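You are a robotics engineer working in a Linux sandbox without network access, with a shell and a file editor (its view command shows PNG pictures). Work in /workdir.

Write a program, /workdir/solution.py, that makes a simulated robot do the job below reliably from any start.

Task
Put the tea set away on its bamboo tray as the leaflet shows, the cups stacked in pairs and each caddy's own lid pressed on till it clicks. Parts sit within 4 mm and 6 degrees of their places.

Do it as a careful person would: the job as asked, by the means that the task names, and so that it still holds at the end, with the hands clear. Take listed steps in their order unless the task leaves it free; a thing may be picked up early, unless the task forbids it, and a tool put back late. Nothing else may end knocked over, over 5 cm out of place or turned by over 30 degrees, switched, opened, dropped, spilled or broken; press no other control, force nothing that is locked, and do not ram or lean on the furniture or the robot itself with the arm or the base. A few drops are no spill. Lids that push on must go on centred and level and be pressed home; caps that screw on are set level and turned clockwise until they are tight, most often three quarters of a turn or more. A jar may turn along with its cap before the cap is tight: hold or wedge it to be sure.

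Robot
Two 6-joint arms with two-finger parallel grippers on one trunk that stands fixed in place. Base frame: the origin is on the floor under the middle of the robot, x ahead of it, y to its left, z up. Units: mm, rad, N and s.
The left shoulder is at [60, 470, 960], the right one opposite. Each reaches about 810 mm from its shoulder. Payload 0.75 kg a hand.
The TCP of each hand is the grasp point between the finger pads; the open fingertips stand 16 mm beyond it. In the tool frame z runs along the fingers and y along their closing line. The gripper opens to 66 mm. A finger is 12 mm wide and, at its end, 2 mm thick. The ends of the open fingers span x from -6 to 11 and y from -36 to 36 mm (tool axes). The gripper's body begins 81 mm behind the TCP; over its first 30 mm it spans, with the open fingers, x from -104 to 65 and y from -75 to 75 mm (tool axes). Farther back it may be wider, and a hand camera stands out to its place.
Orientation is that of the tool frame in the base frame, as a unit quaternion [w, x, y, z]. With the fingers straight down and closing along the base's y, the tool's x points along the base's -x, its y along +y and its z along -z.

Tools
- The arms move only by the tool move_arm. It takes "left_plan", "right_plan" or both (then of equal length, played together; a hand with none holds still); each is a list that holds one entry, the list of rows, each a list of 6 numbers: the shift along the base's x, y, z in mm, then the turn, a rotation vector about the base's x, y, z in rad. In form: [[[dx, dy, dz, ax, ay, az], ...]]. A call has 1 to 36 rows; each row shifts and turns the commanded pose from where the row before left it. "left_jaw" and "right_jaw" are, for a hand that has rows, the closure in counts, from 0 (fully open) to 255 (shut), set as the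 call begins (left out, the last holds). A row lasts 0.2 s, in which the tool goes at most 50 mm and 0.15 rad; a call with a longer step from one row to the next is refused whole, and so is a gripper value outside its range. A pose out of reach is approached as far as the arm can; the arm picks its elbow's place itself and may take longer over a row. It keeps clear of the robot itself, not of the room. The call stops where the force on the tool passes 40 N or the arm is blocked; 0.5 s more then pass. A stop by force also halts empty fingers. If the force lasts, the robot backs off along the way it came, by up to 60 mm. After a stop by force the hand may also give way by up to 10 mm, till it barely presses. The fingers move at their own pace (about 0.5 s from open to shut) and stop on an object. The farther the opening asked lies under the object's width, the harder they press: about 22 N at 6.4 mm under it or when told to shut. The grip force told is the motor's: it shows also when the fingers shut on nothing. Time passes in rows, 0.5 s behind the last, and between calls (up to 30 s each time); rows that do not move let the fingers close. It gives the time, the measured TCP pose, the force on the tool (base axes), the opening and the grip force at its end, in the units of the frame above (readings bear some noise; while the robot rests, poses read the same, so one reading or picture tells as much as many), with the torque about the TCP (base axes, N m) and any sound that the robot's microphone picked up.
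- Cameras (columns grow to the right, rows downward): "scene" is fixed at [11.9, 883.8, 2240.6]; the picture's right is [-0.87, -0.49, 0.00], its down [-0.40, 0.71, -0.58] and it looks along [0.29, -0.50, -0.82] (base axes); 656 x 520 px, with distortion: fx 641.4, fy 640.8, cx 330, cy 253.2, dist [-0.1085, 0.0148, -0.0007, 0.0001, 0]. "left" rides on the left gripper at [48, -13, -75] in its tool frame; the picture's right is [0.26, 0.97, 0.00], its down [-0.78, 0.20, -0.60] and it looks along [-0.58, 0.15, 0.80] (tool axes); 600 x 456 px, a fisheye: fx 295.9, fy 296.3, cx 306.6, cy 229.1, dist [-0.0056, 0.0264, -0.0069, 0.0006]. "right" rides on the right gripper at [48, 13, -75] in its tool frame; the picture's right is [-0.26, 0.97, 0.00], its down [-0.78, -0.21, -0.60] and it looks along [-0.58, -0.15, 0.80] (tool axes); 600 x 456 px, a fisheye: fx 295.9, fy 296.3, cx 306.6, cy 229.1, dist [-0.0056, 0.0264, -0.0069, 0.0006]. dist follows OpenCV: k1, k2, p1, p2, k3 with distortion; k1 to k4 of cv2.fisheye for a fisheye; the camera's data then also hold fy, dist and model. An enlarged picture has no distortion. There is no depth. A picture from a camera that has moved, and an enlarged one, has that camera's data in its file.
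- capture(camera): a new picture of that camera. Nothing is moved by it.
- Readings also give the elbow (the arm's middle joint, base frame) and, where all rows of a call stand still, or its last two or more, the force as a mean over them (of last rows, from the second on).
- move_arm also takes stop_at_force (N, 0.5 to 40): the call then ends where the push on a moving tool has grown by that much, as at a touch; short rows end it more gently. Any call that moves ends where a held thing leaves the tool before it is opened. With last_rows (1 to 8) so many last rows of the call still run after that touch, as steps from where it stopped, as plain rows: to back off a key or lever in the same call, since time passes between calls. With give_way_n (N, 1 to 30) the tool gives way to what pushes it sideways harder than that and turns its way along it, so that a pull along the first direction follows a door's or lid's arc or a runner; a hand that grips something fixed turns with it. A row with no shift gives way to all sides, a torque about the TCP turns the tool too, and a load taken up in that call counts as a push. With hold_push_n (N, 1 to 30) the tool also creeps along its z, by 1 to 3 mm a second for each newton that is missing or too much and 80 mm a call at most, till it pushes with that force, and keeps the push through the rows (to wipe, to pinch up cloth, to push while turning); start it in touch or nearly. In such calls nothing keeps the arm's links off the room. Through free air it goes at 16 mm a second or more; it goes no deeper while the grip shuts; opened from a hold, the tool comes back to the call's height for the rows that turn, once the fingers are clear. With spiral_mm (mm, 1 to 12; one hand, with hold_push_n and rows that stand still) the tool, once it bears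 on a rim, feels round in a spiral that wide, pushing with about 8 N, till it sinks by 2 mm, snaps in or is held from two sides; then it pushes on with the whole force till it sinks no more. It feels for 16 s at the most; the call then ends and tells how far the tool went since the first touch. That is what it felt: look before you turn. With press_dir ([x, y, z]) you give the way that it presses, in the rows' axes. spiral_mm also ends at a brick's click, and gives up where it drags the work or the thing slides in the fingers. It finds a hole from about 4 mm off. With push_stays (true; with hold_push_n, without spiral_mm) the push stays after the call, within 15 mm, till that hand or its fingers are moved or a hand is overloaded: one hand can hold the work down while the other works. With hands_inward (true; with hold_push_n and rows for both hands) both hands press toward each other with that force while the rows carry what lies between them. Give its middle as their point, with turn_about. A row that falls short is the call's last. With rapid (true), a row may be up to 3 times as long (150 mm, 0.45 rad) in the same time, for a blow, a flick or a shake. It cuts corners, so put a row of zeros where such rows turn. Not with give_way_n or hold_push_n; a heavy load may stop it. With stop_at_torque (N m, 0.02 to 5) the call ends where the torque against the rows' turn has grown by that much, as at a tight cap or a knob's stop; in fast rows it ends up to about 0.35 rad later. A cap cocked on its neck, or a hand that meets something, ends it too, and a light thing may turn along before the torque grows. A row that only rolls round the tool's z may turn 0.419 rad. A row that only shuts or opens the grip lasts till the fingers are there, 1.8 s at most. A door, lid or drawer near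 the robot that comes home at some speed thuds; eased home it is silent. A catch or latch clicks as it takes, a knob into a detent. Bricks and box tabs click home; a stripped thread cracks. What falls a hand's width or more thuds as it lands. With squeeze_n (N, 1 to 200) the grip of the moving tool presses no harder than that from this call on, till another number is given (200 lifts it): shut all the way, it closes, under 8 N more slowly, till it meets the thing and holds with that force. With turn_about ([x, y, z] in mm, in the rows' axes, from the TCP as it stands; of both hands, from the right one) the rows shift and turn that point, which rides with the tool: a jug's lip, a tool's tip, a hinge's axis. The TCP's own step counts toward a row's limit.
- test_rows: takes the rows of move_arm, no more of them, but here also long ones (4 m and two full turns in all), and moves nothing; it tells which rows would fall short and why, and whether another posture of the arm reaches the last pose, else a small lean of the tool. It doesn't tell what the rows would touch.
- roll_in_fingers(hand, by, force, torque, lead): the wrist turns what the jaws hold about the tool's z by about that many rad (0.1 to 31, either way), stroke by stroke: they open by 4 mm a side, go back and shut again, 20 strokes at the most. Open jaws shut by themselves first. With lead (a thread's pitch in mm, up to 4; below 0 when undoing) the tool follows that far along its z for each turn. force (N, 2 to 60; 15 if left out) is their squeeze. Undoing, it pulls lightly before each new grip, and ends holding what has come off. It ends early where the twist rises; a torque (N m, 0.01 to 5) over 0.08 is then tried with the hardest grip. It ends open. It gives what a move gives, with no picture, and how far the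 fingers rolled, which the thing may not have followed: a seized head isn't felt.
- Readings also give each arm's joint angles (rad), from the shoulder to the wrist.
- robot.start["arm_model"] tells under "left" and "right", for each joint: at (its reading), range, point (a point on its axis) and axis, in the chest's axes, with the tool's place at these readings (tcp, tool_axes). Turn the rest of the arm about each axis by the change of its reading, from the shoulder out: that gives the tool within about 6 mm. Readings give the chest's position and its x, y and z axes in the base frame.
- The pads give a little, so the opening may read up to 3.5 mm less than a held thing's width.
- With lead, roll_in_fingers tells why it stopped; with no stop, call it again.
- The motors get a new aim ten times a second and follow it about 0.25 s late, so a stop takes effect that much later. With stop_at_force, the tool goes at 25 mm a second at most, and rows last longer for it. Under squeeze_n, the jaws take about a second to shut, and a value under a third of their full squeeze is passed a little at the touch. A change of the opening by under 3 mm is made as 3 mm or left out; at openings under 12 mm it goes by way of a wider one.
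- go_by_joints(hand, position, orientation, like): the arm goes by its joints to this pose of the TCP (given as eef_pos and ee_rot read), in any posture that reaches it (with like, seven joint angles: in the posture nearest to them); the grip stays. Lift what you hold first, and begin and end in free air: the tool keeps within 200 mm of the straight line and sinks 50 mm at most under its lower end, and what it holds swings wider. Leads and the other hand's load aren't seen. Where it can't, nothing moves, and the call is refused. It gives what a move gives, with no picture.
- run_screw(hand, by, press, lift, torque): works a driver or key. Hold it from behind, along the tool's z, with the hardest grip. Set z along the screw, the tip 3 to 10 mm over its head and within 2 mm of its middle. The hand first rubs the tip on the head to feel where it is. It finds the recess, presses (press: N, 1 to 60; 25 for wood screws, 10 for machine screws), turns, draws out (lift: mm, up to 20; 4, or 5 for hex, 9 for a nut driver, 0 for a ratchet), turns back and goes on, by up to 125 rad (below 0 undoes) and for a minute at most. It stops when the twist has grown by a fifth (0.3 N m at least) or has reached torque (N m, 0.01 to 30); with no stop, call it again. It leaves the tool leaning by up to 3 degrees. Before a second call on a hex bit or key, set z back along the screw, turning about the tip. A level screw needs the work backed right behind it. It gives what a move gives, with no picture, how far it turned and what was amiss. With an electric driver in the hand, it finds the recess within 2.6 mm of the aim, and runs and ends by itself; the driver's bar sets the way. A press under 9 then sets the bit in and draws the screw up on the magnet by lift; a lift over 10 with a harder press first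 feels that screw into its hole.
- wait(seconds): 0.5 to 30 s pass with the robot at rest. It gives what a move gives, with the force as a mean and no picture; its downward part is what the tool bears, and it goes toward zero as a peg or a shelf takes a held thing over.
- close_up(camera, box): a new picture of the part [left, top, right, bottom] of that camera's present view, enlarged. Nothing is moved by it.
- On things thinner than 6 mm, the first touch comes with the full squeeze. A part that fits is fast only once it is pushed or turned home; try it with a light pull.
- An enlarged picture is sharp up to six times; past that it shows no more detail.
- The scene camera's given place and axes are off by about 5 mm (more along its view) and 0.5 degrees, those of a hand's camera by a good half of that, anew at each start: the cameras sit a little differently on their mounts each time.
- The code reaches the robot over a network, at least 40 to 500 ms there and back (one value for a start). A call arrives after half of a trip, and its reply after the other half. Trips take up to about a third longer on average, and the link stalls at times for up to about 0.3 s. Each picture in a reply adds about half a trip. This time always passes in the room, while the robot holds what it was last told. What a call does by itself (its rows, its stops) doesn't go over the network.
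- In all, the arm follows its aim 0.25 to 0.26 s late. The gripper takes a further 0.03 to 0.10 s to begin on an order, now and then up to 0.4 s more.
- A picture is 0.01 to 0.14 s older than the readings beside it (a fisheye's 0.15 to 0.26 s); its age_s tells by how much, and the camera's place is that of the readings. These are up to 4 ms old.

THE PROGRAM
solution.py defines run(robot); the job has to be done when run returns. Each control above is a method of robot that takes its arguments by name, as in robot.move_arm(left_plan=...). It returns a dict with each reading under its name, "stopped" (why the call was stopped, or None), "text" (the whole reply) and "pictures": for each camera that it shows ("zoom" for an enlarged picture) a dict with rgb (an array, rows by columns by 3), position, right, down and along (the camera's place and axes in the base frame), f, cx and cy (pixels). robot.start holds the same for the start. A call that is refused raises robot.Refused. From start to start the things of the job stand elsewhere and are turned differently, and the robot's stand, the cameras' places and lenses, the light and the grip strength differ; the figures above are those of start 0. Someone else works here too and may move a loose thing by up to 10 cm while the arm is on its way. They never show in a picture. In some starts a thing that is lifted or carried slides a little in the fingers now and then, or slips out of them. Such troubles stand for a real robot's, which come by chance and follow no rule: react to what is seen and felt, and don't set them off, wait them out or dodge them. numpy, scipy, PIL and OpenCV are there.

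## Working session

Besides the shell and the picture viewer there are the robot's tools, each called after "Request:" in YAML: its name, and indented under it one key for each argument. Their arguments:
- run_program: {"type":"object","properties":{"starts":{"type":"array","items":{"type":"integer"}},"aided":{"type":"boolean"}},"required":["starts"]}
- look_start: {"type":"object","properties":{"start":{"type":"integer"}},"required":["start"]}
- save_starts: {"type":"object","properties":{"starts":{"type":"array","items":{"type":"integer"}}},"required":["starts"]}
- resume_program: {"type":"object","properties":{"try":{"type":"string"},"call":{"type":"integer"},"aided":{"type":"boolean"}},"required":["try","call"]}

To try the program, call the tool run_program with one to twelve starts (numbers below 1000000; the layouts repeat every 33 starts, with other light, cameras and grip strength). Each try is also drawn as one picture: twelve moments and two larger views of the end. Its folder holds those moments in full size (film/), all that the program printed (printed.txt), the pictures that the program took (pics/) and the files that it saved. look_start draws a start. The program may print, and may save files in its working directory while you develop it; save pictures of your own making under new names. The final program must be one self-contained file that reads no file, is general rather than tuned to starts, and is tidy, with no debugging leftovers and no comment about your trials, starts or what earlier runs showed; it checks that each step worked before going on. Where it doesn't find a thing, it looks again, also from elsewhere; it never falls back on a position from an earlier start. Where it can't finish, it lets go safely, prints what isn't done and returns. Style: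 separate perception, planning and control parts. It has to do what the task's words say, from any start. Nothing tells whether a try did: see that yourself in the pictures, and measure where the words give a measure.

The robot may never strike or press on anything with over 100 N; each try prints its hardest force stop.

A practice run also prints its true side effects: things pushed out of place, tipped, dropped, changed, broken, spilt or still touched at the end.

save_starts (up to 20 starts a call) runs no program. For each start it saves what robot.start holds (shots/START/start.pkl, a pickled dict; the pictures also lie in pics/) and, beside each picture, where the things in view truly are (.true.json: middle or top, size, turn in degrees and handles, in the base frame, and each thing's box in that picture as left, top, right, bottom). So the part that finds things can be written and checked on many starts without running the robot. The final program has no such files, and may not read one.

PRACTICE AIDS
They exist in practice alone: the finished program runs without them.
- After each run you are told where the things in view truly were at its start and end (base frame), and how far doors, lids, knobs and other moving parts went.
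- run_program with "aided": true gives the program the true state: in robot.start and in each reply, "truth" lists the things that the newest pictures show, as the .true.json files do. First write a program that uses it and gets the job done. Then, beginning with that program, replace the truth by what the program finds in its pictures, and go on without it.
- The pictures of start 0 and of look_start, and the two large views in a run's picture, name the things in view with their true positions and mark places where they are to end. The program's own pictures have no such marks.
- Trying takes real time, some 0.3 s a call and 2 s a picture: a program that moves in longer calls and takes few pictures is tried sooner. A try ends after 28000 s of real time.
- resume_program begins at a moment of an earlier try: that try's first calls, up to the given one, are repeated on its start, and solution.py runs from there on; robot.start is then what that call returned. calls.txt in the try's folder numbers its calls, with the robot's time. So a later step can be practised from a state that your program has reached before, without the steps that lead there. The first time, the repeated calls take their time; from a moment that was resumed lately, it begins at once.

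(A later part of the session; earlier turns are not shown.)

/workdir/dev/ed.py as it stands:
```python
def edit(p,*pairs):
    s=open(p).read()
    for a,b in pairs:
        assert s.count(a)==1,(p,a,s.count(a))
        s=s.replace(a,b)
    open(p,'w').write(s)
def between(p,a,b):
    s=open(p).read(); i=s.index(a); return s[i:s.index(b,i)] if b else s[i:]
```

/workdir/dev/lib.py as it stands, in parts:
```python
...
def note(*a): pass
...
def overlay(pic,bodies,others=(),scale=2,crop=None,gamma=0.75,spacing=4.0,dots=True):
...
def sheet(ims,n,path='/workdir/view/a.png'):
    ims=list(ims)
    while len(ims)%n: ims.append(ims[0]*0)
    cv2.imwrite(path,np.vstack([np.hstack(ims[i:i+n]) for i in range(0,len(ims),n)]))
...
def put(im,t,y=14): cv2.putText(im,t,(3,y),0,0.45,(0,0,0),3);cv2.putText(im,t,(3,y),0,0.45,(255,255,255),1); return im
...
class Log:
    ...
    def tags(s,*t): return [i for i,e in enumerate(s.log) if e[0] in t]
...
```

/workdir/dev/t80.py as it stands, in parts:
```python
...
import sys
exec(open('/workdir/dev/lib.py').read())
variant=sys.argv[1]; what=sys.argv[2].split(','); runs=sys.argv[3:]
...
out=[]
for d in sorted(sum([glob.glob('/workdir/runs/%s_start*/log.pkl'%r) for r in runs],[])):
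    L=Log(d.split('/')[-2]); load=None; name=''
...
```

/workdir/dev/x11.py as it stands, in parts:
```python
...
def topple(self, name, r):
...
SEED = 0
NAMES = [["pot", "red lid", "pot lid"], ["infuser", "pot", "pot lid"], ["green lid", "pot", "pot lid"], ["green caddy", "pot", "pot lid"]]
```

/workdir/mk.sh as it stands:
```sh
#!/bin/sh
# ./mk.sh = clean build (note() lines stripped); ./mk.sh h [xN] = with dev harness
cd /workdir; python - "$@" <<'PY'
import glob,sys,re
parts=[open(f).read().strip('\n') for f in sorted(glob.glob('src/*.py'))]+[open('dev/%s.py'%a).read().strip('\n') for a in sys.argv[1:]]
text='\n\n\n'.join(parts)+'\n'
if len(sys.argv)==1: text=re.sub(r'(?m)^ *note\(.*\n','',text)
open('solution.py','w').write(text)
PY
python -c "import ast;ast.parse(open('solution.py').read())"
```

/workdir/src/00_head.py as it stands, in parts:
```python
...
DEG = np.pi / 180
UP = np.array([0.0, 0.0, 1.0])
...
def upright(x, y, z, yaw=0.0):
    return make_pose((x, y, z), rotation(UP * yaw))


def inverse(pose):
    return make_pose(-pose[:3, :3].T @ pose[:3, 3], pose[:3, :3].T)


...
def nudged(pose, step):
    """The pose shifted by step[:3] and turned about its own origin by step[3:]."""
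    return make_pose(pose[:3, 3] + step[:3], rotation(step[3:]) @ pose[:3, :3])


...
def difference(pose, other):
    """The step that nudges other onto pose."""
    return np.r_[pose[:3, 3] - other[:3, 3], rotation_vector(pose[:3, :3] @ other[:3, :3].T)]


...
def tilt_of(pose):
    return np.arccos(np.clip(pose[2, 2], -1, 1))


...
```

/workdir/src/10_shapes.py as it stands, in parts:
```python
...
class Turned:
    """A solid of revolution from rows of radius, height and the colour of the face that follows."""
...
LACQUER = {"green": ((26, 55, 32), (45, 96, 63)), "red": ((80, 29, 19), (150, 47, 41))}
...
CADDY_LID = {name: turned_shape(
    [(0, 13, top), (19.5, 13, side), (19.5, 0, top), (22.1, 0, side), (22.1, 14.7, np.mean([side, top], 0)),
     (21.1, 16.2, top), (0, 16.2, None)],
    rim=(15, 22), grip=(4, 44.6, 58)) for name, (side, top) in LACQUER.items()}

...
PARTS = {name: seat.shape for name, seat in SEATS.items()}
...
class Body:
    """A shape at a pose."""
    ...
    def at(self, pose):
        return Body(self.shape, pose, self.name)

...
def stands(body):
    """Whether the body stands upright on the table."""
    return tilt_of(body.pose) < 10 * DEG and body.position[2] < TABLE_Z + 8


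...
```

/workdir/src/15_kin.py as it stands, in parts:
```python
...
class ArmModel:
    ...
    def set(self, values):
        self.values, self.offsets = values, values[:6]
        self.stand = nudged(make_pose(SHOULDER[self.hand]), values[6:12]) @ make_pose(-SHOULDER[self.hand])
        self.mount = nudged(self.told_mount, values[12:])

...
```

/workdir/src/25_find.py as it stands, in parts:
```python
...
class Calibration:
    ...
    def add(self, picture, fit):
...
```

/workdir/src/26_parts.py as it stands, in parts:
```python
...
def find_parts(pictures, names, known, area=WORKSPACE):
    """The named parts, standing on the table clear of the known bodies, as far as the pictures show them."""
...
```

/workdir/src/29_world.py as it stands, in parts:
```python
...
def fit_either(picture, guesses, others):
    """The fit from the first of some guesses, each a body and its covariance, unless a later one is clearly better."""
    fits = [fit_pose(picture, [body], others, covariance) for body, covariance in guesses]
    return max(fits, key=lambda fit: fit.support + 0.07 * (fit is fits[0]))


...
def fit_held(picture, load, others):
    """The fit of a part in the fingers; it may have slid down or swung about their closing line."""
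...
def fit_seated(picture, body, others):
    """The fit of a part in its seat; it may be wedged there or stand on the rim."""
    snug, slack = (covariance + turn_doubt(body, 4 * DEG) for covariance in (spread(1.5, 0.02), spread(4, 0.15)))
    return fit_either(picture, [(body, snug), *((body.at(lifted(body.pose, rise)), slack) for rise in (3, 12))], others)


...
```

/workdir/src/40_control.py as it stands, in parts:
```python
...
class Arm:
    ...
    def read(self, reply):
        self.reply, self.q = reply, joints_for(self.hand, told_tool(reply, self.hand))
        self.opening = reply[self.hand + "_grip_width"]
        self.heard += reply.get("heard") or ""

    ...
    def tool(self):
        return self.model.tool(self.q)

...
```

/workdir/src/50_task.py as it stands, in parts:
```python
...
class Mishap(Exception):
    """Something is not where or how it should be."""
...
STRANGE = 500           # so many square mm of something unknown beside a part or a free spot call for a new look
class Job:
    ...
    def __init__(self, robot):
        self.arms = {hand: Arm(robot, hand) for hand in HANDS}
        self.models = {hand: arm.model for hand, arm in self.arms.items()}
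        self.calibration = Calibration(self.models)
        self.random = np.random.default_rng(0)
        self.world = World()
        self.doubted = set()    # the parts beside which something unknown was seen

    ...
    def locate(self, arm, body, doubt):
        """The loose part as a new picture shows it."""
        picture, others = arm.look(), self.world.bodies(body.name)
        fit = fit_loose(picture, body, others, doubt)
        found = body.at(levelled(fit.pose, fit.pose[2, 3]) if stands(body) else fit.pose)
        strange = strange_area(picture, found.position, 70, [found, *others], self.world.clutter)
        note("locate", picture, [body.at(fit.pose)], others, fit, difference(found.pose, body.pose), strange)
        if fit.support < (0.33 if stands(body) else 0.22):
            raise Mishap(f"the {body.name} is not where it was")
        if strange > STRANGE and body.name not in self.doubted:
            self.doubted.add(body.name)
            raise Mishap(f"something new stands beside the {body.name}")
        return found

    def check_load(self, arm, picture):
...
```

View /workdir/view/a.png

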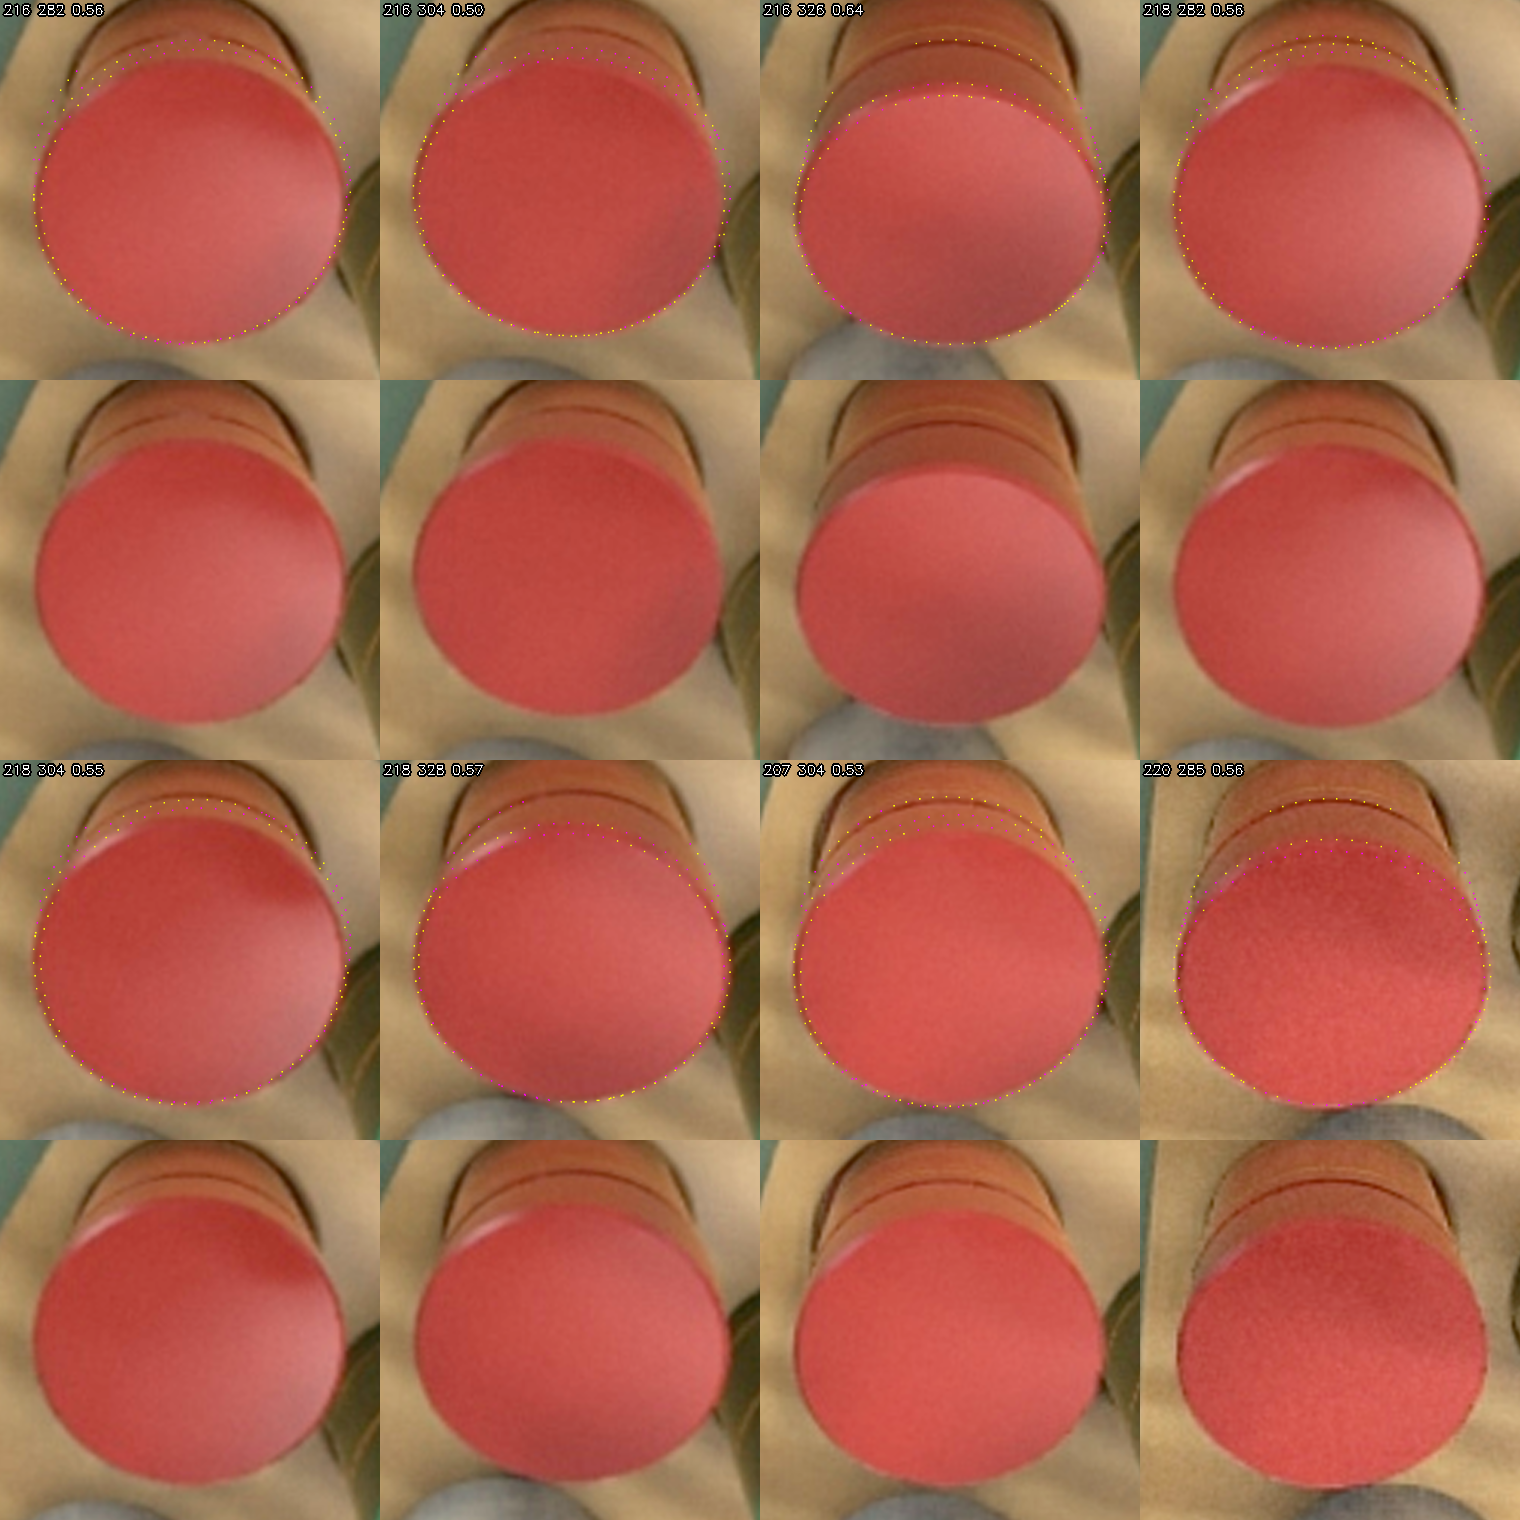

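```bash
cd /workdir; cat > dev/t81.py <<'E'
# re-fit 'seated' lids from the logs with variants
import sys
exec(open('/workdir/dev/lib.py').read())
variant=sys.argv[1]; runs=sys.argv[2:]
for n,(side,top) in LACQUER.items():
    S=CADDY_LID[n]
    if 'G' in variant: S.glossy=True
    if '1' in variant:
        S.solids=[(Turned([(0, 13, top), (19.5, 13, side), (19.5, 0, top), (22.1, 0, side), (22.1, 15.2, top),(21.1, 16.2, top), (0, 16.2, None)]),np.eye(4))]
    if '2' in variant:
        S.solids=[(Turned([(0, 13, top), (19.5, 13, side), (19.5, 0, top), (22.1, 0, side), (22.0, 15.8, top), (0, 15.8, None)]),np.eye(4))]
out=[]
for d in sorted(sum([glob.glob('/workdir/runs/%s_start*/log.pkl'%r) for r in runs],[])):
    L=Log(d.split('/')[-2]); snapped=False
    for i,(t,c,v) in enumerate(L.log):
        if t=='plan': snapped=False
        if t=='reply' and 'snap' in v[0]: snapped=True
        if t=='seated' and v[1][0][1] in('red lid','green lid'):
            v=L[i]; p=v[0]; name=v[1][0].name
            base=[b for b in v[2] if b.name==name.replace('lid','caddy')][0]
            seat=base.pose@upright(0,0,50); fit=fit_seated(p,Body(PARTS[name],seat,name),v[2])
            rel=inverse(seat)@fit.pose
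            out.append((L.dir.split('/')[-1],i,name,snapped,fit.support,np.hypot(*rel[:2,3]),rel[2,3],tilt_of(rel)/DEG,v[3]['support'],v[5],v[4][2]))
for n in ('green lid','red lid'):
  for sn in (False,True):
    a=np.array([o[4:] for o in out if o[2]==n and o[3]==sn]); P=lambda k:np.percentile(a[:,k],[0,50,90,100]).round(2)
    print(variant,n,sn,len(a),'sup',P(0),'xy',P(1),'z',P(2),'tilt',P(3))
print([(o[0][-3:],o[1],round(o[7],1)) for o in out if o[7]>3])
E
(python dev/t81.py N 028; python dev/t81.py G 028) & (python dev/t81.py G1 028; python dev/t81.py G2 028); wait
```

```text
N green lid False 22 sup [0.39 0.57 0.65 0.73] xy [0.28 0.96 1.32 1.58] z [0.25 1.03 1.45 2.36] tilt [0.09 0.28 0.68 1.99]
N green lid True 11 sup [0.47 0.57 0.7  0.72] xy [0.25 0.81 1.49 2.24] z [-1.2  -0.13  0.25  0.34] tilt [0.06 0.29 0.49 0.61]
N red lid False 30 sup [0.44 0.54 0.64 0.7 ] xy [0.06 0.88 1.15 2.  ] z [0.13 1.1  3.38 4.76] tilt [ 0.02  0.36  5.48 10.45]
N red lid True 11 sup [0.47 0.58 0.66 0.7 ] xy [0.12 0.57 1.07 1.32] z [-0.67 -0.02  0.18  0.27] tilt [0.12 0.29 0.33 0.44]
[('207', 304, np.float64(7.6)), ('216', 304, np.float64(5.2)), ('218', 304, np.float64(8.7)), ('218', 326, np.float64(10.4)), ('218', 328, np.float64(4.0))]
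G1 green lid False 22 sup [0.57 0.7  0.76 0.83] xy [0.37 0.93 1.45 1.76] z [-1.12  0.58  1.15  1.23] tilt [0.02 0.25 0.43 3.44]
G1 green lid True 11 sup [0.62 0.83 0.86 0.89] xy [0.09 0.79 1.62 1.7 ] z [-2.11 -0.7  -0.12  0.01] tilt [0.07 0.4  1.43 2.9 ]
G1 red lid False 30 sup [0.53 0.71 0.78 0.81] xy [0.08 0.91 1.95 2.07] z [-0.45  0.48  1.33  2.5 ] tilt [0.03 0.35 3.22 7.89]
G1 red lid True 11 sup [0.6  0.8  0.91 0.93] xy [0.05 0.45 1.22 1.97] z [-1.98 -0.74 -0.34 -0.04] tilt [0.24 0.46 1.42 1.49]
[('198', 322, np.float64(3.1)), ('216', 304, np.float64(5.4)), ('218', 254, np.float64(3.4)), ('218', 326, np.float64(7.9)), ('218', 328, np.float64(3.9))]
G2 green lid False 22 sup [0.57 0.71 0.79 0.82] xy [0.33 0.8  1.31 1.69] z [-1.33  0.68  1.06  1.28] tilt [0.04 0.26 0.91 1.36]
G2 green lid True 11 sup [0.64 0.81 0.85 0.88] xy [0.15 0.71 1.77 1.84] z [-2.32 -0.66 -0.16 -0.13] tilt [0.08 0.25 1.07 1.23]
G2 red lid False 30 sup [0.5  0.72 0.8  0.87] xy [0.05 0.7  1.62 1.8 ] z [-0.49  0.53  1.38  2.79] tilt [0.07 0.35 1.91 7.05]
G2 red lid True 11 sup [0.61 0.79 0.89 0.91] xy [0.24 0.44 0.98 1.82] z [-2.08 -0.77 -0.41 -0.13] tilt [0.16 0.37 1.41 1.45]
[('216', 304, np.float64(5.9)), ('218', 326, np.float64(7.1))]
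G green lid False 22 sup [0.45 0.6  0.68 0.72] xy [0.36 0.86 1.29 1.45] z [0.38 1.22 1.53 2.01] tilt [0.02 0.29 0.61 1.6 ]
G green lid True 11 sup [0.54 0.67 0.74 0.74] xy [0.41 0.76 1.74 2.3 ] z [-0.87  0.2   0.49  1.9 ] tilt [0.13 0.37 0.9  2.21]
G red lid False 30 sup [0.48 0.65 0.7  0.72] xy [0.06 0.86 1.24 2.04] z [0.27 1.14 1.65 3.12] tilt [0.04 0.32 0.94 5.53]
G red lid True 11 sup [0.5  0.68 0.8  0.82] xy [0.1  0.62 0.97 1.31] z [-0.53  0.15  0.38  1.13] tilt [0.19 0.32 0.46 1.9 ]
[('216', 304, np.float64(5.5))]
```

```bash
cd /workdir; python - <<'E'
exec(open('dev/ed.py').read())
edit('src/10_shapes.py',("rim=(15, 22), grip=(4, 44.6, 58))","rim=(15, 22), grip=(4, 44.6, 58), glossy=True)"))
E
cat > dev/t82.py <<'E'
# regression of find_parts on logged first surveys, with margins
import sys
exec(open('/workdir/dev/lib.py').read())
_ex=examine; seen=[]
def examine(p,b,o):
    r=_ex(p,b,o); seen.append(r); return r
for d in sorted(sum([glob.glob('/workdir/runs/%s/log.pkl'%r) for r in sys.argv[1:]],[])):
    L=Log(d.split('/')[-2]); v=L[L.tags('stock')[0]]; seen.clear()
    f=find_parts(v[0],list(PARTS),v[1][:1])
    miss=[b.name for b in v[1][1:] if not any(o.shape is b.shape and np.linalg.norm(o.position-b.position)<3 for o in f.values())]
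    nm=lambda b:next(n for n in PARTS if PARTS[n] is b.shape)
    true=[(round(float(s),2),nm(b)) for b,s in seen if any(o.shape is b.shape and np.linalg.norm(o.position-b.position)<3 for o in v[1][1:])]
    false=[(round(float(s),2),nm(b),min(((round(np.linalg.norm(o.position-b.position)),o.name) for o in v[1][1:]))) for b,s in seen if not any(o.shape is b.shape and np.linalg.norm(o.position-b.position)<8 for o in v[1][1:])]
    print(d.split('/')[-2],miss,'lowest true',sorted(true)[:2],'highest false',sorted(false)[-2:],flush=True)
E
python dev/t82.py '028_start2[01]*' & python dev/t82.py '028_start22*' '028_start198' '027_start18*'; wait
```

```text
027_start180 [] lowest true [(0.62, 'green caddy'), (0.62, 'infuser')] highest false [(0.5, 'infuser', (2, 'outer top cup')), (0.52, 'infuser', (5, 'inner top cup'))]
028_start204 [] lowest true [(0.59, 'green caddy'), (0.62, 'green lid')] highest false [(0.5, 'infuser', (1, 'outer cup')), (0.52, 'infuser', (0, 'outer top cup'))]
027_start181 [] lowest true [(0.63, 'green caddy'), (0.63, 'green lid')] highest false [(0.41, 'infuser', (5, 'outer top cup')), (0.42, 'infuser', (3, 'inner cup'))]
028_start207 [] lowest true [(0.56, 'pot'), (0.58, 'green lid')] highest false [(0.46, 'infuser', (4, 'outer top cup')), (0.5, 'infuser', (5, 'inner top cup'))]
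027_start182 [] lowest true [(0.49, 'green caddy'), (0.64, 'red caddy')] highest false [(0.43, 'infuser', (3, 'inner top cup')), (0.45, 'infuser', (4, 'outer cup'))]
028_start211 [] lowest true [(0.56, 'pot lid'), (0.6, 'green lid')] highest false [(0.48, 'infuser', (2, 'outer cup')), (0.55, 'infuser', (1, 'inner top cup'))]
028_start198 [] lowest true [(0.5, 'infuser'), (0.61, 'green lid')] highest false [(0.39, 'infuser', (4, 'outer cup')), (0.48, 'infuser', (3, 'inner top cup'))]
028_start216 [] lowest true [(0.57, 'green lid'), (0.61, 'green caddy')] highest false [(0.45, 'red lid', (3, 'pot lid')), (0.46, 'infuser', (5, 'outer top cup'))]
028_start220 [] lowest true [(0.63, 'infuser'), (0.64, 'green lid')] highest false [(0.51, 'infuser', (5, 'outer top cup')), (0.55, 'infuser', (1, 'inner top cup'))]
028_start217 [] lowest true [(0.59, 'red caddy'), (0.62, 'green caddy')] highest false [(0.48, 'infuser', (6, 'inner top cup')), (0.49, 'green caddy', (167, 'pot lid'))]
028_start221 [] lowest true [(0.62, 'green caddy'), (0.65, 'red caddy')] highest false [(0.43, 'infuser', (5, 'inner cup')), (0.45, 'infuser', (1, 'outer cup'))]
028_start218 [] lowest true [(0.55, 'green lid'), (0.6, 'green caddy')] highest false [(0.46, 'infuser', (4, 'inner cup')), (0.47, 'infuser', (4, 'outer cup'))]
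028_start222 [] lowest true [(0.59, 'infuser'), (0.69, 'red caddy')] highest false [(0.43, 'infuser', (5, 'inner top cup')), (0.46, 'infuser', (4, 'outer top cup'))]
028_start219 [] lowest true [(0.63, 'green lid'), (0.64, 'green caddy')] highest false [(0.42, 'infuser', (1, 'inner cup')), (0.49, 'infuser', (1, 'inner top cup'))]
```

```bash
cd /workdir; sed -n 244,262p runs/028_start216/notes.txt | cut -c1-120; sed -n 246,262p runs/028_start220/notes.txt | cut -c1-120; python - <<'E'
exec(open('dev/lib.py').read())
ims=[]
for r,idx in (('028_start216',[248]),('028_start220',[250]),('028_start219',[37]),('028_start211',[82])):
    L=Log(r)
    for i in idx:
        v=L[i]
        ims.append(put(overlay(v[0],v[1],v[2],scale=1),'%s %d %.2f'%(r[-3:],i,v[3]['support'])))
sheet(ims,2)
E
```

```text
243 #384 base sup 0.58 n 164 [-0.1 -0.   0. ]
244 #384 aim 0.3 0.1
245 #388 hover [-0.3 -0.1 -1.1 | -0.2 0.1 -0.4]
246 #389 entered [1.7 -0.1 -3.3 | -0.0 -0.2 -0.2]
247 #390 lowered [0.8 -0.3 1.3 | 0.1 0.0 -0.1]
248 #392 in hand sup 0.83 n 23 [0.1 0.5 -23.2 | -0.6 0.2 0.0]
249 #392 home [0.0 -0.4 -21.7 | -0.5 0.5 0.3] 0.7
250 #396 tray sup 0.69 n 1201 [0.5 0.2 0.3 | 0.0 0.0 -0.1]
251 #396 seated sup 0.60 n 152 [1.1 -0.1 0.8 | 0.7 -0.2 174.0] 0.5
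252 #398 tray sup 0.61 n 1210 [-0.4 0.2 0.5 | 0.1 0.2 -0.0]
253 #398 seated sup 0.65 n 159 [1.4 -0.1 0.8 | -0.2 -0.4 174.0] 0.3
254 #399 tray sup 0.60 n 1211 [0.0 0.0 0.6 | 0.0 0.2 -0.0]
255 #403 press 6 [-1.1 -0.5  0. ] [5.7, 5.9, 11.7]
256 #404 press 10 [-1.8 -1.  -0.4] [4.6, 5.7, 14.3]
257 #405 reply {'heard': 'snap'} 741.2
258 #405 press 14 [-2.  -1.2 -0.9] [0.1, 0.1, 15.0]
259 #409 tray sup 0.57 n 1190 [-0.1 0.0 0.5 | 0.0 0.2 0.0]
260 #409 seated sup 0.61 n 146 [2.1 -0.9 -0.3 | 0.1 -0.3 174.0] 0.2
261 #409 plan red lid right lean 0 cost 1.8 goal [ 439. -125.  800.]
245 #405 base sup 0.54 n 124 [ 0.1 -0.1 -0. ]
246 #405 aim 0.2 -0.0
247 #413 hover [0.4 0.2 0.2 | 0.4 -0.3 0.1]
248 #414 entered [0.0 -0.3 -6.5 | -0.1 0.0 0.1]
249 #415 lowered [0.5 0.3 2.4 | 0.3 -0.4 0.2]
250 #417 in hand sup 0.82 n 13 [0.9 0.2 -23.9 | 0.1 -0.2 0.0]
251 #417 home [1.4 1.3 -21.8 | 0.6 -0.5 0.2] 0.7
252 #420 tray sup 0.58 n 1309 [-0.1 0.2 -0.5 | -0.1 0.1 -0.0]
253 #420 seated sup 0.67 n 187 [-1.0 0.6 1.0 | 0.0 0.1 138.0] 0.1
254 #422 tray sup 0.64 n 1401 [-0.0 -0.1 -0.6 | -0.2 0.1 0.0]
255 #422 seated sup 0.66 n 178 [-0.9 0.5 1.0 | 0.1 0.0 138.0] 0.0
256 #423 tray sup 0.63 n 1407 [-0.0 -0.1 -0.5 | -0.0 -0.0 -0.1]
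257 #428 press 6 [0.5 0.5 1.1] [-2.1, -1.0, 9.1]
258 #429 reply {'heard': 'snap'} 765.8
259 #429 press 10 [-0.2 -0.3  0.2] [1.5, 0.1, 11.7]
260 #433 tray sup 0.65 n 1412 [-0.3 -0.3 -0.2 | 0.1 -0.1 -0.0]
261 #433 seated sup 0.74 n 155 [-0.8 0.2 -0.5 | -0.2 -0.1 138.0] 0.2
```

View /workdir/view/a.png

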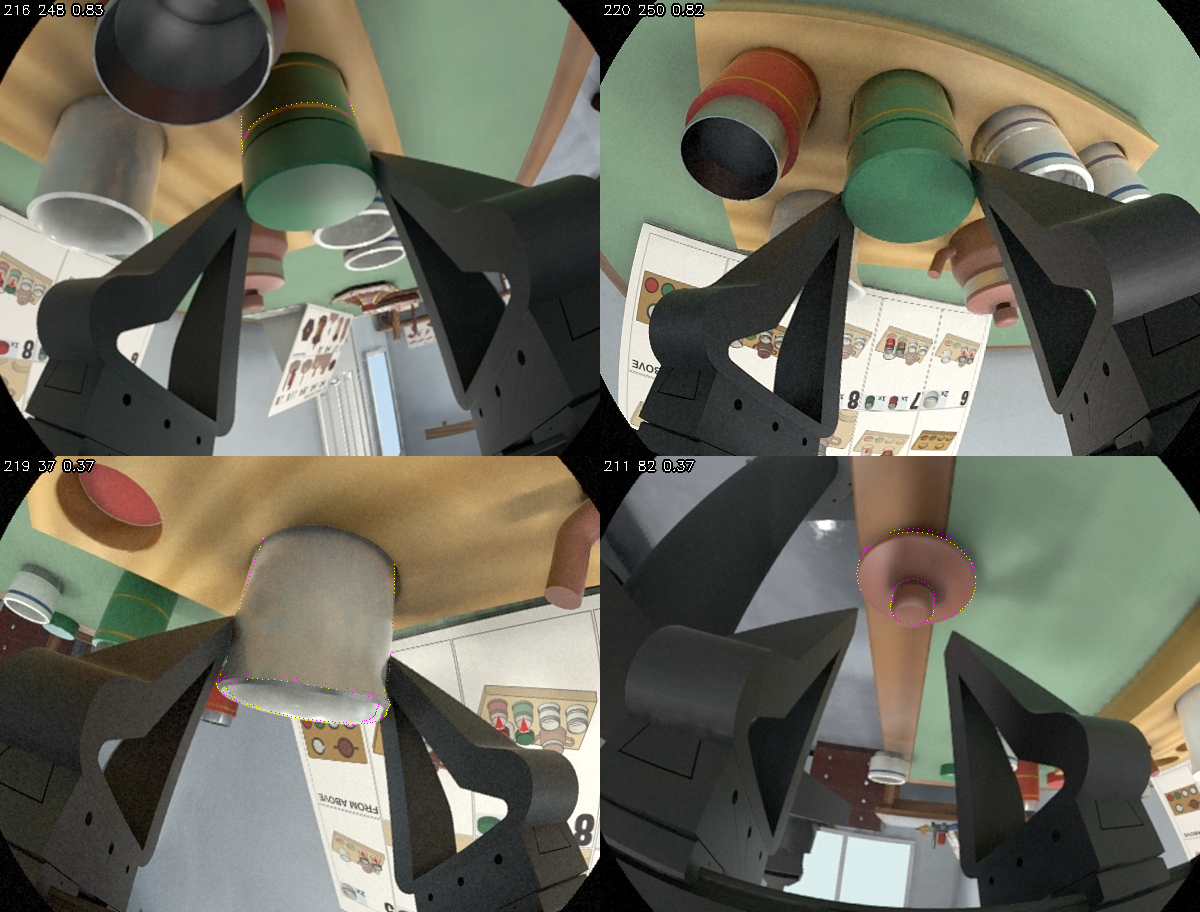

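```bash
cd /workdir; python - <<'E'
exec(open('dev/ed.py').read())
edit('src/29_world.py',("""    return max(fits, key=lambda fit: fit.support + 0.07 * (fit is fits[0]))
""","""    enough = 0.7 * fits[0].count + 1    # a guess that is mostly hidden proves little
    return max(fits, key=lambda fit: fit.support * min(fit.count / enough, 1) + 0.07 * (fit is fits[0]))
"""))
edit('src/50_task.py',("""        if fit.support < (0.33 if stands(body) else 0.22):
            raise Mishap(f"the {body.name} is not where it was")
        if strange > STRANGE and body.name not in self.doubted:
            self.doubted.add(body.name)
            raise Mishap(f"something new stands beside the {body.name}")
        return found
""","""        confirmed = body.name in self.doubted
        if fit.support < (0.33 if stands(body) and not confirmed else 0.22):
            self.doubted.add(body.name)
            raise Mishap(f"the {body.name} is not where it was")
        if strange > STRANGE and not confirmed:
            self.doubted.add(body.name)
            raise Mishap(f"something new stands beside the {body.name}")
        return found
"""),("self.doubted = set()    # the parts beside which something unknown was seen","self.doubted = set()    # the parts for whose sake stock has been taken again"))
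E
cat dev/x11.py; cat dev/x10.py; python - <<'E'
exec(open('/workdir/dev/lib.py').read())
for r,i in (('028_start216',248),('028_start220',250),('027_start167',237)):
    L=Log(r); v=L[i]; p=v[0]; load=v[1][0].at(inverse(p.tool)@nudged(v[1][0].pose,-v[4])); f=fit_held(p,load,v[2]); print(f.support,f.count,difference(f.pose,p.tool@load.pose))
E
```

```text
# practice only: lays parts down or lets them fall tilted, then has them stood up again
def topple(self, name, r):
    for _ in range(4):
        body = self.world.loose[name]
        picks = grasp_costs(self.models, body, self.world.obstacles(name), body.shape.grip[2])
        picks = {h: np.where(np.abs(LEANS[:, None] - 32 * DEG) < 14 * DEG, p, p + 30) for h, p in picks.items()}
        t = cheapest_transfer(body.shape, body.pose, picks, picks, True)
        if self.pick(name, t): break
    arm = self.arms[t.hand]; load = arm.load; obstacles = self.world.obstacles()
    squared = about_z(np.arctan2(load.pose[1, 0], load.pose[1, 1])); options = []
    for spot in [s for s in free_spots(load.shape, obstacles) if 350 < s[0] < 620]:
        for tilt in (100, -100, 85, -85, 70, -70):
            goals = lifted(resting(load.shape, spot, about_z(HEADINGS) @ about_y(tilt * DEG) @ squared), 45 if 'lid' in name else 12)
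            costs = hold_costs(arm.model, goals @ inverse(load.pose), obstacles, 66)
            options += [(abs(tilt) / 30 + r.uniform(0, 2) - np.linalg.norm(spot - body.position) / 200, k, g) for k, (c, g) in enumerate(zip(costs, goals)) if c < 5]
    goal = max(options, key=lambda o: o[0])[2]
    self.travel(arm, lifted(goal @ inverse(load.pose), 40)); arm.move([goal @ inverse(load.pose)], 12)
    arm.set_opening(min(66, arm.opening + 14)); arm.load = None; arm.rise(70)
    note("dev topple", name, goal[:3, 3].round(), tilt_of(goal) / DEG)
def work(self):
    self.take_stock()
    r = np.random.default_rng(int(self.world.tray[0, 3] * 10) + SEED)
    for name in NAMES[int(r.integers(len(NAMES)))]:
        topple(self, name, r); said = []
        for attempt in range(6):
            try:
                self.free_hands(); self.take_stock()
                said += ["%s at %.0f" % (b.name, tilt_of(b.pose) / DEG) for b in self.world.loose.values() if not stands(b)] + self.world.missing()
                self.stand_up(); break
            except (Mishap, Stopped) as trouble:
                said.append(str(trouble)[:40]); note("mishap", str(trouble))
        print(name, said)
Job.work = work
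World.undone = lambda self, names=SEATS: []
SEED = 0
NAMES = [["pot", "red lid", "pot lid"], ["infuser", "pot", "pot lid"], ["green lid", "pot", "pot lid"], ["green caddy", "pot", "pot lid"]]
# practice only: lets some parts fall during a carry, to try the recovery
_travel, _init = Job.travel, Job.__init__
DROPS = {}
def init(self, robot):
    _init(self, robot)
    r = np.random.default_rng(int(abs(robot.start["left_eef_pos"][0]) * 10) + SEED)
    for name in r.choice(list(PARTS), 4, replace=False): DROPS[str(name)] = int(r.integers(3, 13))
    print(DROPS)
def travel(self, arm, end, **options):
    if arm.load and arm.load.name in DROPS:
        k = DROPS.pop(arm.load.name)
        def cut(commands, opening=None, **o):
            del arm.send
            n = min(k, len(commands) - 3)
            arm.send(commands[:n])
            note("dev drop", arm.load.name, (arm.tool @ arm.load.pose)[:3, 3].round(), tilt_of(arm.tool @ arm.load.pose) / DEG)
            arm.send(commands[n:n + 3], opening=min(66, arm.opening + 12))
            arm.set_opening(0)
            raise Stopped("dev drop " + arm.load.name)
        arm.send = cut
    _travel(self, arm, end, **options)
Job.travel, Job.__init__ = travel, init
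SEED = 0
0.6388410879895579 204 [ 0.03 -0.01  0.08  0.   -0.   -0.  ]
0.667365509358587 198 [ 0.04 -0.03 -0.15 -0.    0.01 -0.  ]
0.6537820217980468 211 [-0.11  0.02  0.03  0.    0.    0.  ]
```

```bash
cd /workdir; python - <<'E'
exec(open('dev/ed.py').read())
edit('dev/x11.py',("        topple(self, name, r); said = []\n","""        said = []
        try: topple(self, name, r)
        except Exception as e: said.append('(topple: %s)' % str(e)[:30])
"""),("for attempt in range(6):","for attempt in range(4):"),
("""said.append(str(trouble)[:40]); note("mishap", str(trouble))
""","""said.append(str(trouble)[:40]); note("mishap", str(trouble))
            except GivenUp as trouble:
                said.append('GIVEN UP ' + str(trouble)[:40]); note("mishap", str(trouble)); print(name, said); return
"""),
("""NAMES = [["pot", "red lid", "pot lid"], ["infuser", "pot", "pot lid"], ["green lid", "pot", "pot lid"], ["green caddy", "pot", "pot lid"]]""",
"""NAMES = [["red lid", "pot lid", "pitcher"], ["outer cup", "green lid", "pot lid"], ["pot lid", "red lid", "red caddy"], ["pitcher", "pot lid", "green lid"]]"""))
E
./mk.sh h x11
```

```text
(no output)
```

Request:
run_program:
  starts: [100,101,103,107,108,110]
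  aided: true

```text
start 100: the program ran to its end; ended at 366 s after 122 calls; force stops 0; side effects: none; picture: runs/029_start100/film.png
truly, at the start (base frame, mm): bamboo tea tray middle [493.0, -55.0, 753.0], turned -90.0 degrees; small clay pot middle [564.0, 199.0, 765.0], turned -28.0 degrees; steel infuser middle [433.0, 174.0, 759.0], turned -12.0 degrees; clay pot lid middle [546.0, 293.0, 753.0], turned 9.0 degrees; small pitcher middle [337.0, 130.0, 771.0], turned -76.0 degrees; tasting cup middle [329.0, 260.0, 756.0], turned 90.0 degrees; tasting cup middle [359.0, -152.0, 756.0], turned -11.0 degrees; tasting cup middle [621.0, -76.0, 756.0], turned 154.0 degrees; tasting cup middle [323.0, 46.0, 756.0], turned 115.0 degrees; green caddy middle [329.0, -284.0, 771.0], turned 147.0 degrees; red caddy middle [542.0, -297.0, 771.0], turned -26.0 degrees; green caddy lid middle [444.0, -253.0, 748.0], turned 77.0 degrees; red caddy lid middle [665.0, -369.0, 748.0], turned -12.0 degrees; battery candle middle [388.0, 365.0, 775.0], turned -90.0 degrees
truly, at the end (base frame, mm): bamboo tea tray middle [493.0, -55.0, 753.0], turned -90.0 degrees; small clay pot middle [564.0, 199.0, 765.0], turned -28.0 degrees; steel infuser middle [433.0, 174.0, 759.0], turned -12.0 degrees; clay pot lid middle [546.0, 293.0, 753.0], turned 9.0 degrees; small pitcher middle [337.0, 130.0, 771.0], turned -76.0 degrees; tasting cup middle [329.0, 260.0, 756.0], turned 90.0 degrees; tasting cup middle [359.0, -152.0, 756.0], turned -11.0 degrees; tasting cup middle [621.0, -76.0, 756.0], turned 154.0 degrees; tasting cup middle [323.0, 46.0, 756.0], turned 115.0 degrees; green caddy middle [329.0, -284.0, 771.0], turned 147.0 degrees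; red caddy middle [542.0, -297.0, 771.0], turned -26.0 degrees; green caddy lid middle [444.0, -253.0, 748.0], turned 77.0 degrees; red caddy lid middle [535.0, -396.0, 748.0], turned 128.0 degrees; gourd finial middle [308.0, 475.0, 759.0], turned -90.0 degrees; battery candle middle [388.0, 365.0, 775.0], turned -90.0 degrees; candle cup middle [373.0, 435.0, 757.0], turned -90.0 degrees
red lid ['red lid at 178', 'GIVEN UP no hand can bring the red lid to its pla']
The tea set is put away.
calls 122 pics 52 cpu 65 MB 322

start 101: the program ran to its end; ended at 1922 s after 700 calls; force stops 0; side effects: none; picture: runs/029_start101/film.png
truly, at the start (base frame, mm): bamboo tea tray middle [500.0, 46.0, 753.0], turned 1.0 degrees; small clay pot middle [547.0, 292.0, 765.0], turned 130.0 degrees; steel infuser middle [440.0, 354.0, 759.0], turned -52.0 degrees; clay pot lid middle [401.0, 215.0, 753.0], turned 79.0 degrees; small pitcher middle [315.0, 258.0, 771.0], turned 68.0 degrees; tasting cup middle [303.0, 114.0, 756.0], turned 130.0 degrees; tasting cup middle [354.0, -145.0, 756.0], turned -79.0 degrees; tasting cup middle [492.0, -201.0, 756.0], turned 142.0 degrees; tasting cup middle [517.0, -278.0, 756.0], turned -74.0 degrees; green caddy middle [278.0, -191.0, 771.0], turned 94.0 degrees; red caddy middle [602.0, -267.0, 771.0], turned -3.0 degrees; green caddy lid middle [327.0, -278.0, 748.0], turned 107.0 degrees; red caddy lid middle [296.0, -12.0, 748.0], turned 164.0 degrees; battery candle middle [388.0, 415.0, 775.0], turned -90.0 degrees
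truly, at the end (base frame, mm): bamboo tea tray middle [500.0, 46.0, 753.0], turned 1.0 degrees; small clay pot middle [547.0, 292.0, 765.0], turned 130.0 degrees; steel infuser middle [440.0, 355.0, 759.0], turned -52.0 degrees; clay pot lid middle [336.0, 147.0, 755.0], turned 148.0 degrees; small pitcher middle [374.0, 357.0, 771.0], turned -155.0 degrees; tasting cup middle [303.0, 114.0, 756.0], turned 130.0 degrees; tasting cup middle [354.0, -145.0, 756.0], turned -79.0 degrees; tasting cup middle [492.0, -201.0, 756.0], turned 142.0 degrees; tasting cup middle [517.0, -278.0, 756.0], turned -74.0 degrees; green caddy middle [278.0, -191.0, 771.0], turned 94.0 degrees; red caddy middle [602.0, -267.0, 771.0], turned -3.0 degrees; green caddy lid middle [327.0, -278.0, 748.0], turned 107.0 degrees; red caddy lid middle [486.0, -74.0, 748.0], turned 147.0 degrees; battery candle middle [388.0, 415.0, 775.0], turned -90.0 degrees; gourd finial middle [308.0, 525.0, 759.0], turned -90.0 degrees; candle cup middle [373.0, 485.0, 757.0], turned -90.0 degrees
red lid ['red lid at 90']
pot lid ['pot lid at 137', 'the pot lid is not where it was', 'pot lid at 135', 'the pot lid is not where it was', 'pot lid at 137', 'the pot lid is not where it was', 'pot lid at 138', 'the pot lid has shifted in the fingers']
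pitcher ['pitcher at 88', 'pot lid at 137', 'the pot lid is not where it was', 'pot lid at 137', 'the pot lid is not where it was', 'pot lid at 137', 'GIVEN UP no hand can bring the pot lid to its pla']
The tea set is put away.
calls 700 pics 282 cpu 498 MB 350

start 103: the program ran to its end; ended at 864 s after 343 calls; force stops 0; side effects: none; picture: runs/029_start103/film.png
truly, at the start (base frame, mm): bamboo tea tray middle [531.0, 19.0, 753.0], turned 81.0 degrees; small clay pot middle [657.0, 278.0, 765.0], turned -122.0 degrees; steel infuser middle [475.0, 203.0, 759.0], turned -14.0 degrees; clay pot lid middle [512.0, 284.0, 753.0], turned 117.0 degrees; small pitcher middle [376.0, 243.0, 771.0], turned -7.0 degrees; tasting cup middle [346.0, 93.0, 756.0], turned -178.0 degrees; tasting cup middle [343.0, 11.0, 756.0], turned 2.0 degrees; tasting cup middle [377.0, -71.0, 756.0], turned 101.0 degrees; tasting cup middle [351.0, -271.0, 756.0], turned 16.0 degrees; green caddy middle [308.0, -113.0, 771.0], turned 0.0 degrees; red caddy middle [576.0, -177.0, 771.0], turned 92.0 degrees; green caddy lid middle [562.0, -291.0, 748.0], turned -165.0 degrees; red caddy lid middle [427.0, -254.0, 748.0], turned 137.0 degrees; battery candle middle [388.0, 415.0, 775.0], turned -90.0 degrees
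truly, at the end (base frame, mm): bamboo tea tray middle [531.0, 19.0, 753.0], turned 81.0 degrees; small clay pot middle [657.0, 278.0, 765.0], turned -122.0 degrees; steel infuser middle [475.0, 203.0, 759.0], turned -14.0 degrees; clay pot lid middle [460.0, 314.0, 753.0], turned 75.0 degrees; small pitcher middle [368.0, 248.0, 771.0], turned -97.0 degrees; tasting cup middle [346.0, 93.0, 756.0], turned -178.0 degrees; tasting cup middle [343.0, 11.0, 756.0], turned 2.0 degrees; tasting cup middle [377.0, -71.0, 756.0], turned 101.0 degrees; tasting cup middle [351.0, -271.0, 756.0], turned 16.0 degrees; green caddy middle [308.0, -113.0, 771.0], turned 0.0 degrees; red caddy middle [576.0, -177.0, 771.0], turned 92.0 degrees; green caddy lid middle [562.0, -291.0, 748.0], turned -165.0 degrees; red caddy lid middle [460.0, -260.0, 748.0], turned -39.0 degrees; battery candle middle [388.0, 415.0, 775.0], turned -90.0 degrees; gourd finial middle [308.0, 525.0, 759.0], turned -90.0 degrees; candle cup middle [373.0, 485.0, 757.0], turned -90.0 degrees
red lid ['red lid at 179']
pot lid []
pitcher ['pitcher at 89']
The tea set is put away.
calls 343 pics 130 cpu 193 MB 350

start 107: the program ran to its end; ended at 788 s after 326 calls; force stops 0; side effects: none; picture: runs/029_start107/film.png
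truly, at the start (base frame, mm): bamboo tea tray middle [493.0, -5.0, 753.0], turned -90.0 degrees; small clay pot middle [602.0, 172.0, 765.0], turned 173.0 degrees; steel infuser middle [312.0, 227.0, 759.0], turned -8.0 degrees; clay pot lid middle [530.0, 339.0, 753.0], turned 174.0 degrees; small pitcher middle [356.0, 144.0, 771.0], turned 127.0 degrees; tasting cup middle [482.0, 186.0, 756.0], turned -10.0 degrees; tasting cup middle [353.0, -45.0, 756.0], turned 98.0 degrees; tasting cup middle [331.0, -126.0, 756.0], turned 49.0 degrees; tasting cup middle [320.0, -233.0, 756.0], turned 90.0 degrees; green caddy middle [615.0, 73.0, 771.0], turned -174.0 degrees; red caddy middle [628.0, -267.0, 771.0], turned -148.0 degrees; green caddy lid middle [616.0, -124.0, 748.0], turned -7.0 degrees; red caddy lid middle [416.0, -211.0, 748.0], turned 100.0 degrees; battery candle middle [388.0, 415.0, 775.0], turned -90.0 degrees; candle cup middle [373.0, 485.0, 757.0], turned -90.0 degrees
truly, at the end (base frame, mm): bamboo tea tray middle [493.0, -5.0, 753.0], turned -90.0 degrees; small clay pot middle [602.0, 172.0, 765.0], turned 173.0 degrees; steel infuser middle [312.0, 227.0, 759.0], turned -8.0 degrees; clay pot lid middle [536.0, 337.0, 753.0], turned 38.0 degrees; small pitcher middle [394.0, 186.0, 771.0], turned -137.0 degrees; tasting cup middle [482.0, 186.0, 756.0], turned -10.0 degrees; tasting cup middle [353.0, -45.0, 756.0], turned 98.0 degrees; tasting cup middle [331.0, -126.0, 756.0], turned 49.0 degrees; tasting cup middle [320.0, -233.0, 756.0], turned 90.0 degrees; green caddy middle [615.0, 73.0, 771.0], turned -174.0 degrees; red caddy middle [628.0, -267.0, 771.0], turned -148.0 degrees; green caddy lid middle [616.0, -124.0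, 748.0], turned -7.0 degrees; red caddy lid middle [383.0, -285.0, 748.0], turned -158.0 degrees; battery candle middle [388.0, 415.0, 775.0], turned -90.0 degrees; gourd finial middle [308.0, 525.0, 759.0], turned -90.0 degrees; candle cup middle [373.0, 485.0, 757.0], turned -90.0 degrees
red lid ['red lid at 179']
pot lid []
pitcher ['pitcher at 89']
The tea set is put away.
calls 326 pics 122 cpu 163 MB 335

start 108: the program ran to its end; ended at 759 s after 278 calls; force stops 0; side effects: none; picture: runs/029_start108/film.png
truly, at the start (base frame, mm): bamboo tea tray middle [543.0, -55.0, 753.0], turned -90.0 degrees; small clay pot middle [397.0, 37.0, 765.0], turned 95.0 degrees; steel infuser middle [547.0, 116.0, 759.0], turned -3.0 degrees; clay pot lid middle [492.0, 305.0, 753.0], turned 102.0 degrees; small pitcher middle [327.0, 259.0, 771.0], turned -79.0 degrees; tasting cup middle [356.0, 180.0, 756.0], turned -30.0 degrees; tasting cup middle [550.0, 217.0, 756.0], turned 4.0 degrees; tasting cup middle [413.0, -73.0, 756.0], turned 123.0 degrees; tasting cup middle [365.0, -206.0, 756.0], turned -18.0 degrees; green caddy middle [602.0, -266.0, 771.0], turned 90.0 degrees; red caddy middle [512.0, -287.0, 771.0], turned -88.0 degrees; green caddy lid middle [434.0, -310.0, 748.0], turned -77.0 degrees; red caddy lid middle [727.0, -334.0, 748.0], turned 108.0 degrees; battery candle middle [438.0, 365.0, 775.0], turned -90.0 degrees; candle cup middle [423.0, 435.0, 757.0], turned -90.0 degrees; gourd finial middle [358.0, 475.0, 759.0], turned -90.0 degrees
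truly, at the end (base frame, mm): bamboo tea tray middle [543.0, -55.0, 753.0], turned -90.0 degrees; small clay pot middle [397.0, 37.0, 765.0], turned 95.0 degrees; steel infuser middle [547.0, 116.0, 759.0], turned -3.0 degrees; clay pot lid middle [579.0, 338.0, 753.0], turned -47.0 degrees; small pitcher middle [367.0, 294.0, 771.0], turned 56.0 degrees; tasting cup middle [356.0, 180.0, 756.0], turned -30.0 degrees; tasting cup middle [550.0, 217.0, 756.0], turned 4.0 degrees; tasting cup middle [413.0, -73.0, 756.0], turned 123.0 degrees; tasting cup middle [364.0, -206.0, 756.0], turned -18.0 degrees; green caddy middle [602.0, -266.0, 771.0], turned 90.0 degrees; red caddy middle [512.0, -287.0, 771.0], turned -88.0 degrees; green caddy lid middle [411.0, -227.0, 748.0], turned -8.0 degrees; red caddy lid middle [727.0, -334.0, 748.0], turned 108.0 degrees; gourd finial middle [358.0, 475.0, 759.0], turned -90.0 degrees; battery candle middle [438.0, 365.0, 775.0], turned -90.0 degrees; candle cup middle [423.0, 435.0, 757.0], turned -90.0 degrees
pitcher ['pitcher at 89']
pot lid []
green lid ['green lid at 179', 'GIVEN UP no hand can bring the green lid to its p']
The tea set is put away.
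calls 278 pics 106 cpu 148 MB 335

start 110: the program ran to its end; ended at 529 s after 192 calls; force stops 0; side effects: none; picture: runs/029_start110/film.png
truly, at the start (base frame, mm): bamboo tea tray middle [493.0, -3.0, 753.0], turned -80.0 degrees; small clay pot middle [315.0, 241.0, 765.0], turned 50.0 degrees; steel infuser middle [325.0, 374.0, 759.0], turned -4.0 degrees; clay pot lid middle [602.0, 228.0, 753.0], turned 101.0 degrees; small pitcher middle [560.0, 334.0, 771.0], turned 165.0 degrees; tasting cup middle [293.0, 142.0, 756.0], turned -94.0 degrees; tasting cup middle [305.0, 61.0, 756.0], turned 60.0 degrees; tasting cup middle [281.0, -121.0, 756.0], turned 91.0 degrees; tasting cup middle [439.0, -213.0, 756.0], turned -111.0 degrees; green caddy middle [612.0, -208.0, 771.0], turned -75.0 degrees; red caddy middle [588.0, -298.0, 771.0], turned -108.0 degrees; green caddy lid middle [539.0, -198.0, 748.0], turned -35.0 degrees; red caddy lid middle [339.0, -34.0, 748.0], turned -3.0 degrees; battery candle middle [388.0, 415.0, 775.0], turned -90.0 degrees
truly, at the end (base frame, mm): bamboo tea tray middle [493.0, -3.0, 753.0], turned -80.0 degrees; small clay pot middle [315.0, 241.0, 765.0], turned 50.0 degrees; steel infuser middle [325.0, 374.0, 759.0], turned -4.0 degrees; clay pot lid middle [602.0, 228.0, 753.0], turned 101.0 degrees; small pitcher middle [560.0, 334.0, 771.0], turned 165.0 degrees; tasting cup middle [293.0, 142.0, 756.0], turned -94.0 degrees; tasting cup middle [339.0, 108.0, 756.0], turned -159.0 degrees; tasting cup middle [281.0, -121.0, 756.0], turned 91.0 degrees; tasting cup middle [439.0, -213.0, 756.0], turned -111.0 degrees; green caddy middle [612.0, -208.0, 771.0], turned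 -75.0 degrees; red caddy middle [589.0, -298.0, 771.0], turned -108.0 degrees; green caddy lid middle [545.0, -274.0, 748.0], turned -178.0 degrees; red caddy lid middle [339.0, -34.0, 748.0], turned -3.0 degrees; battery candle middle [388.0, 415.0, 775.0], turned -90.0 degrees; gourd finial middle [308.0, 525.0, 759.0], turned -90.0 degrees; candle cup middle [373.0, 485.0, 757.0], turned -90.0 degrees
outer cup []
green lid ['green lid at 179', 'GIVEN UP no hand can bring the green lid to its p']
The tea set is put away.
calls 192 pics 79 cpu 94 MB 326
```

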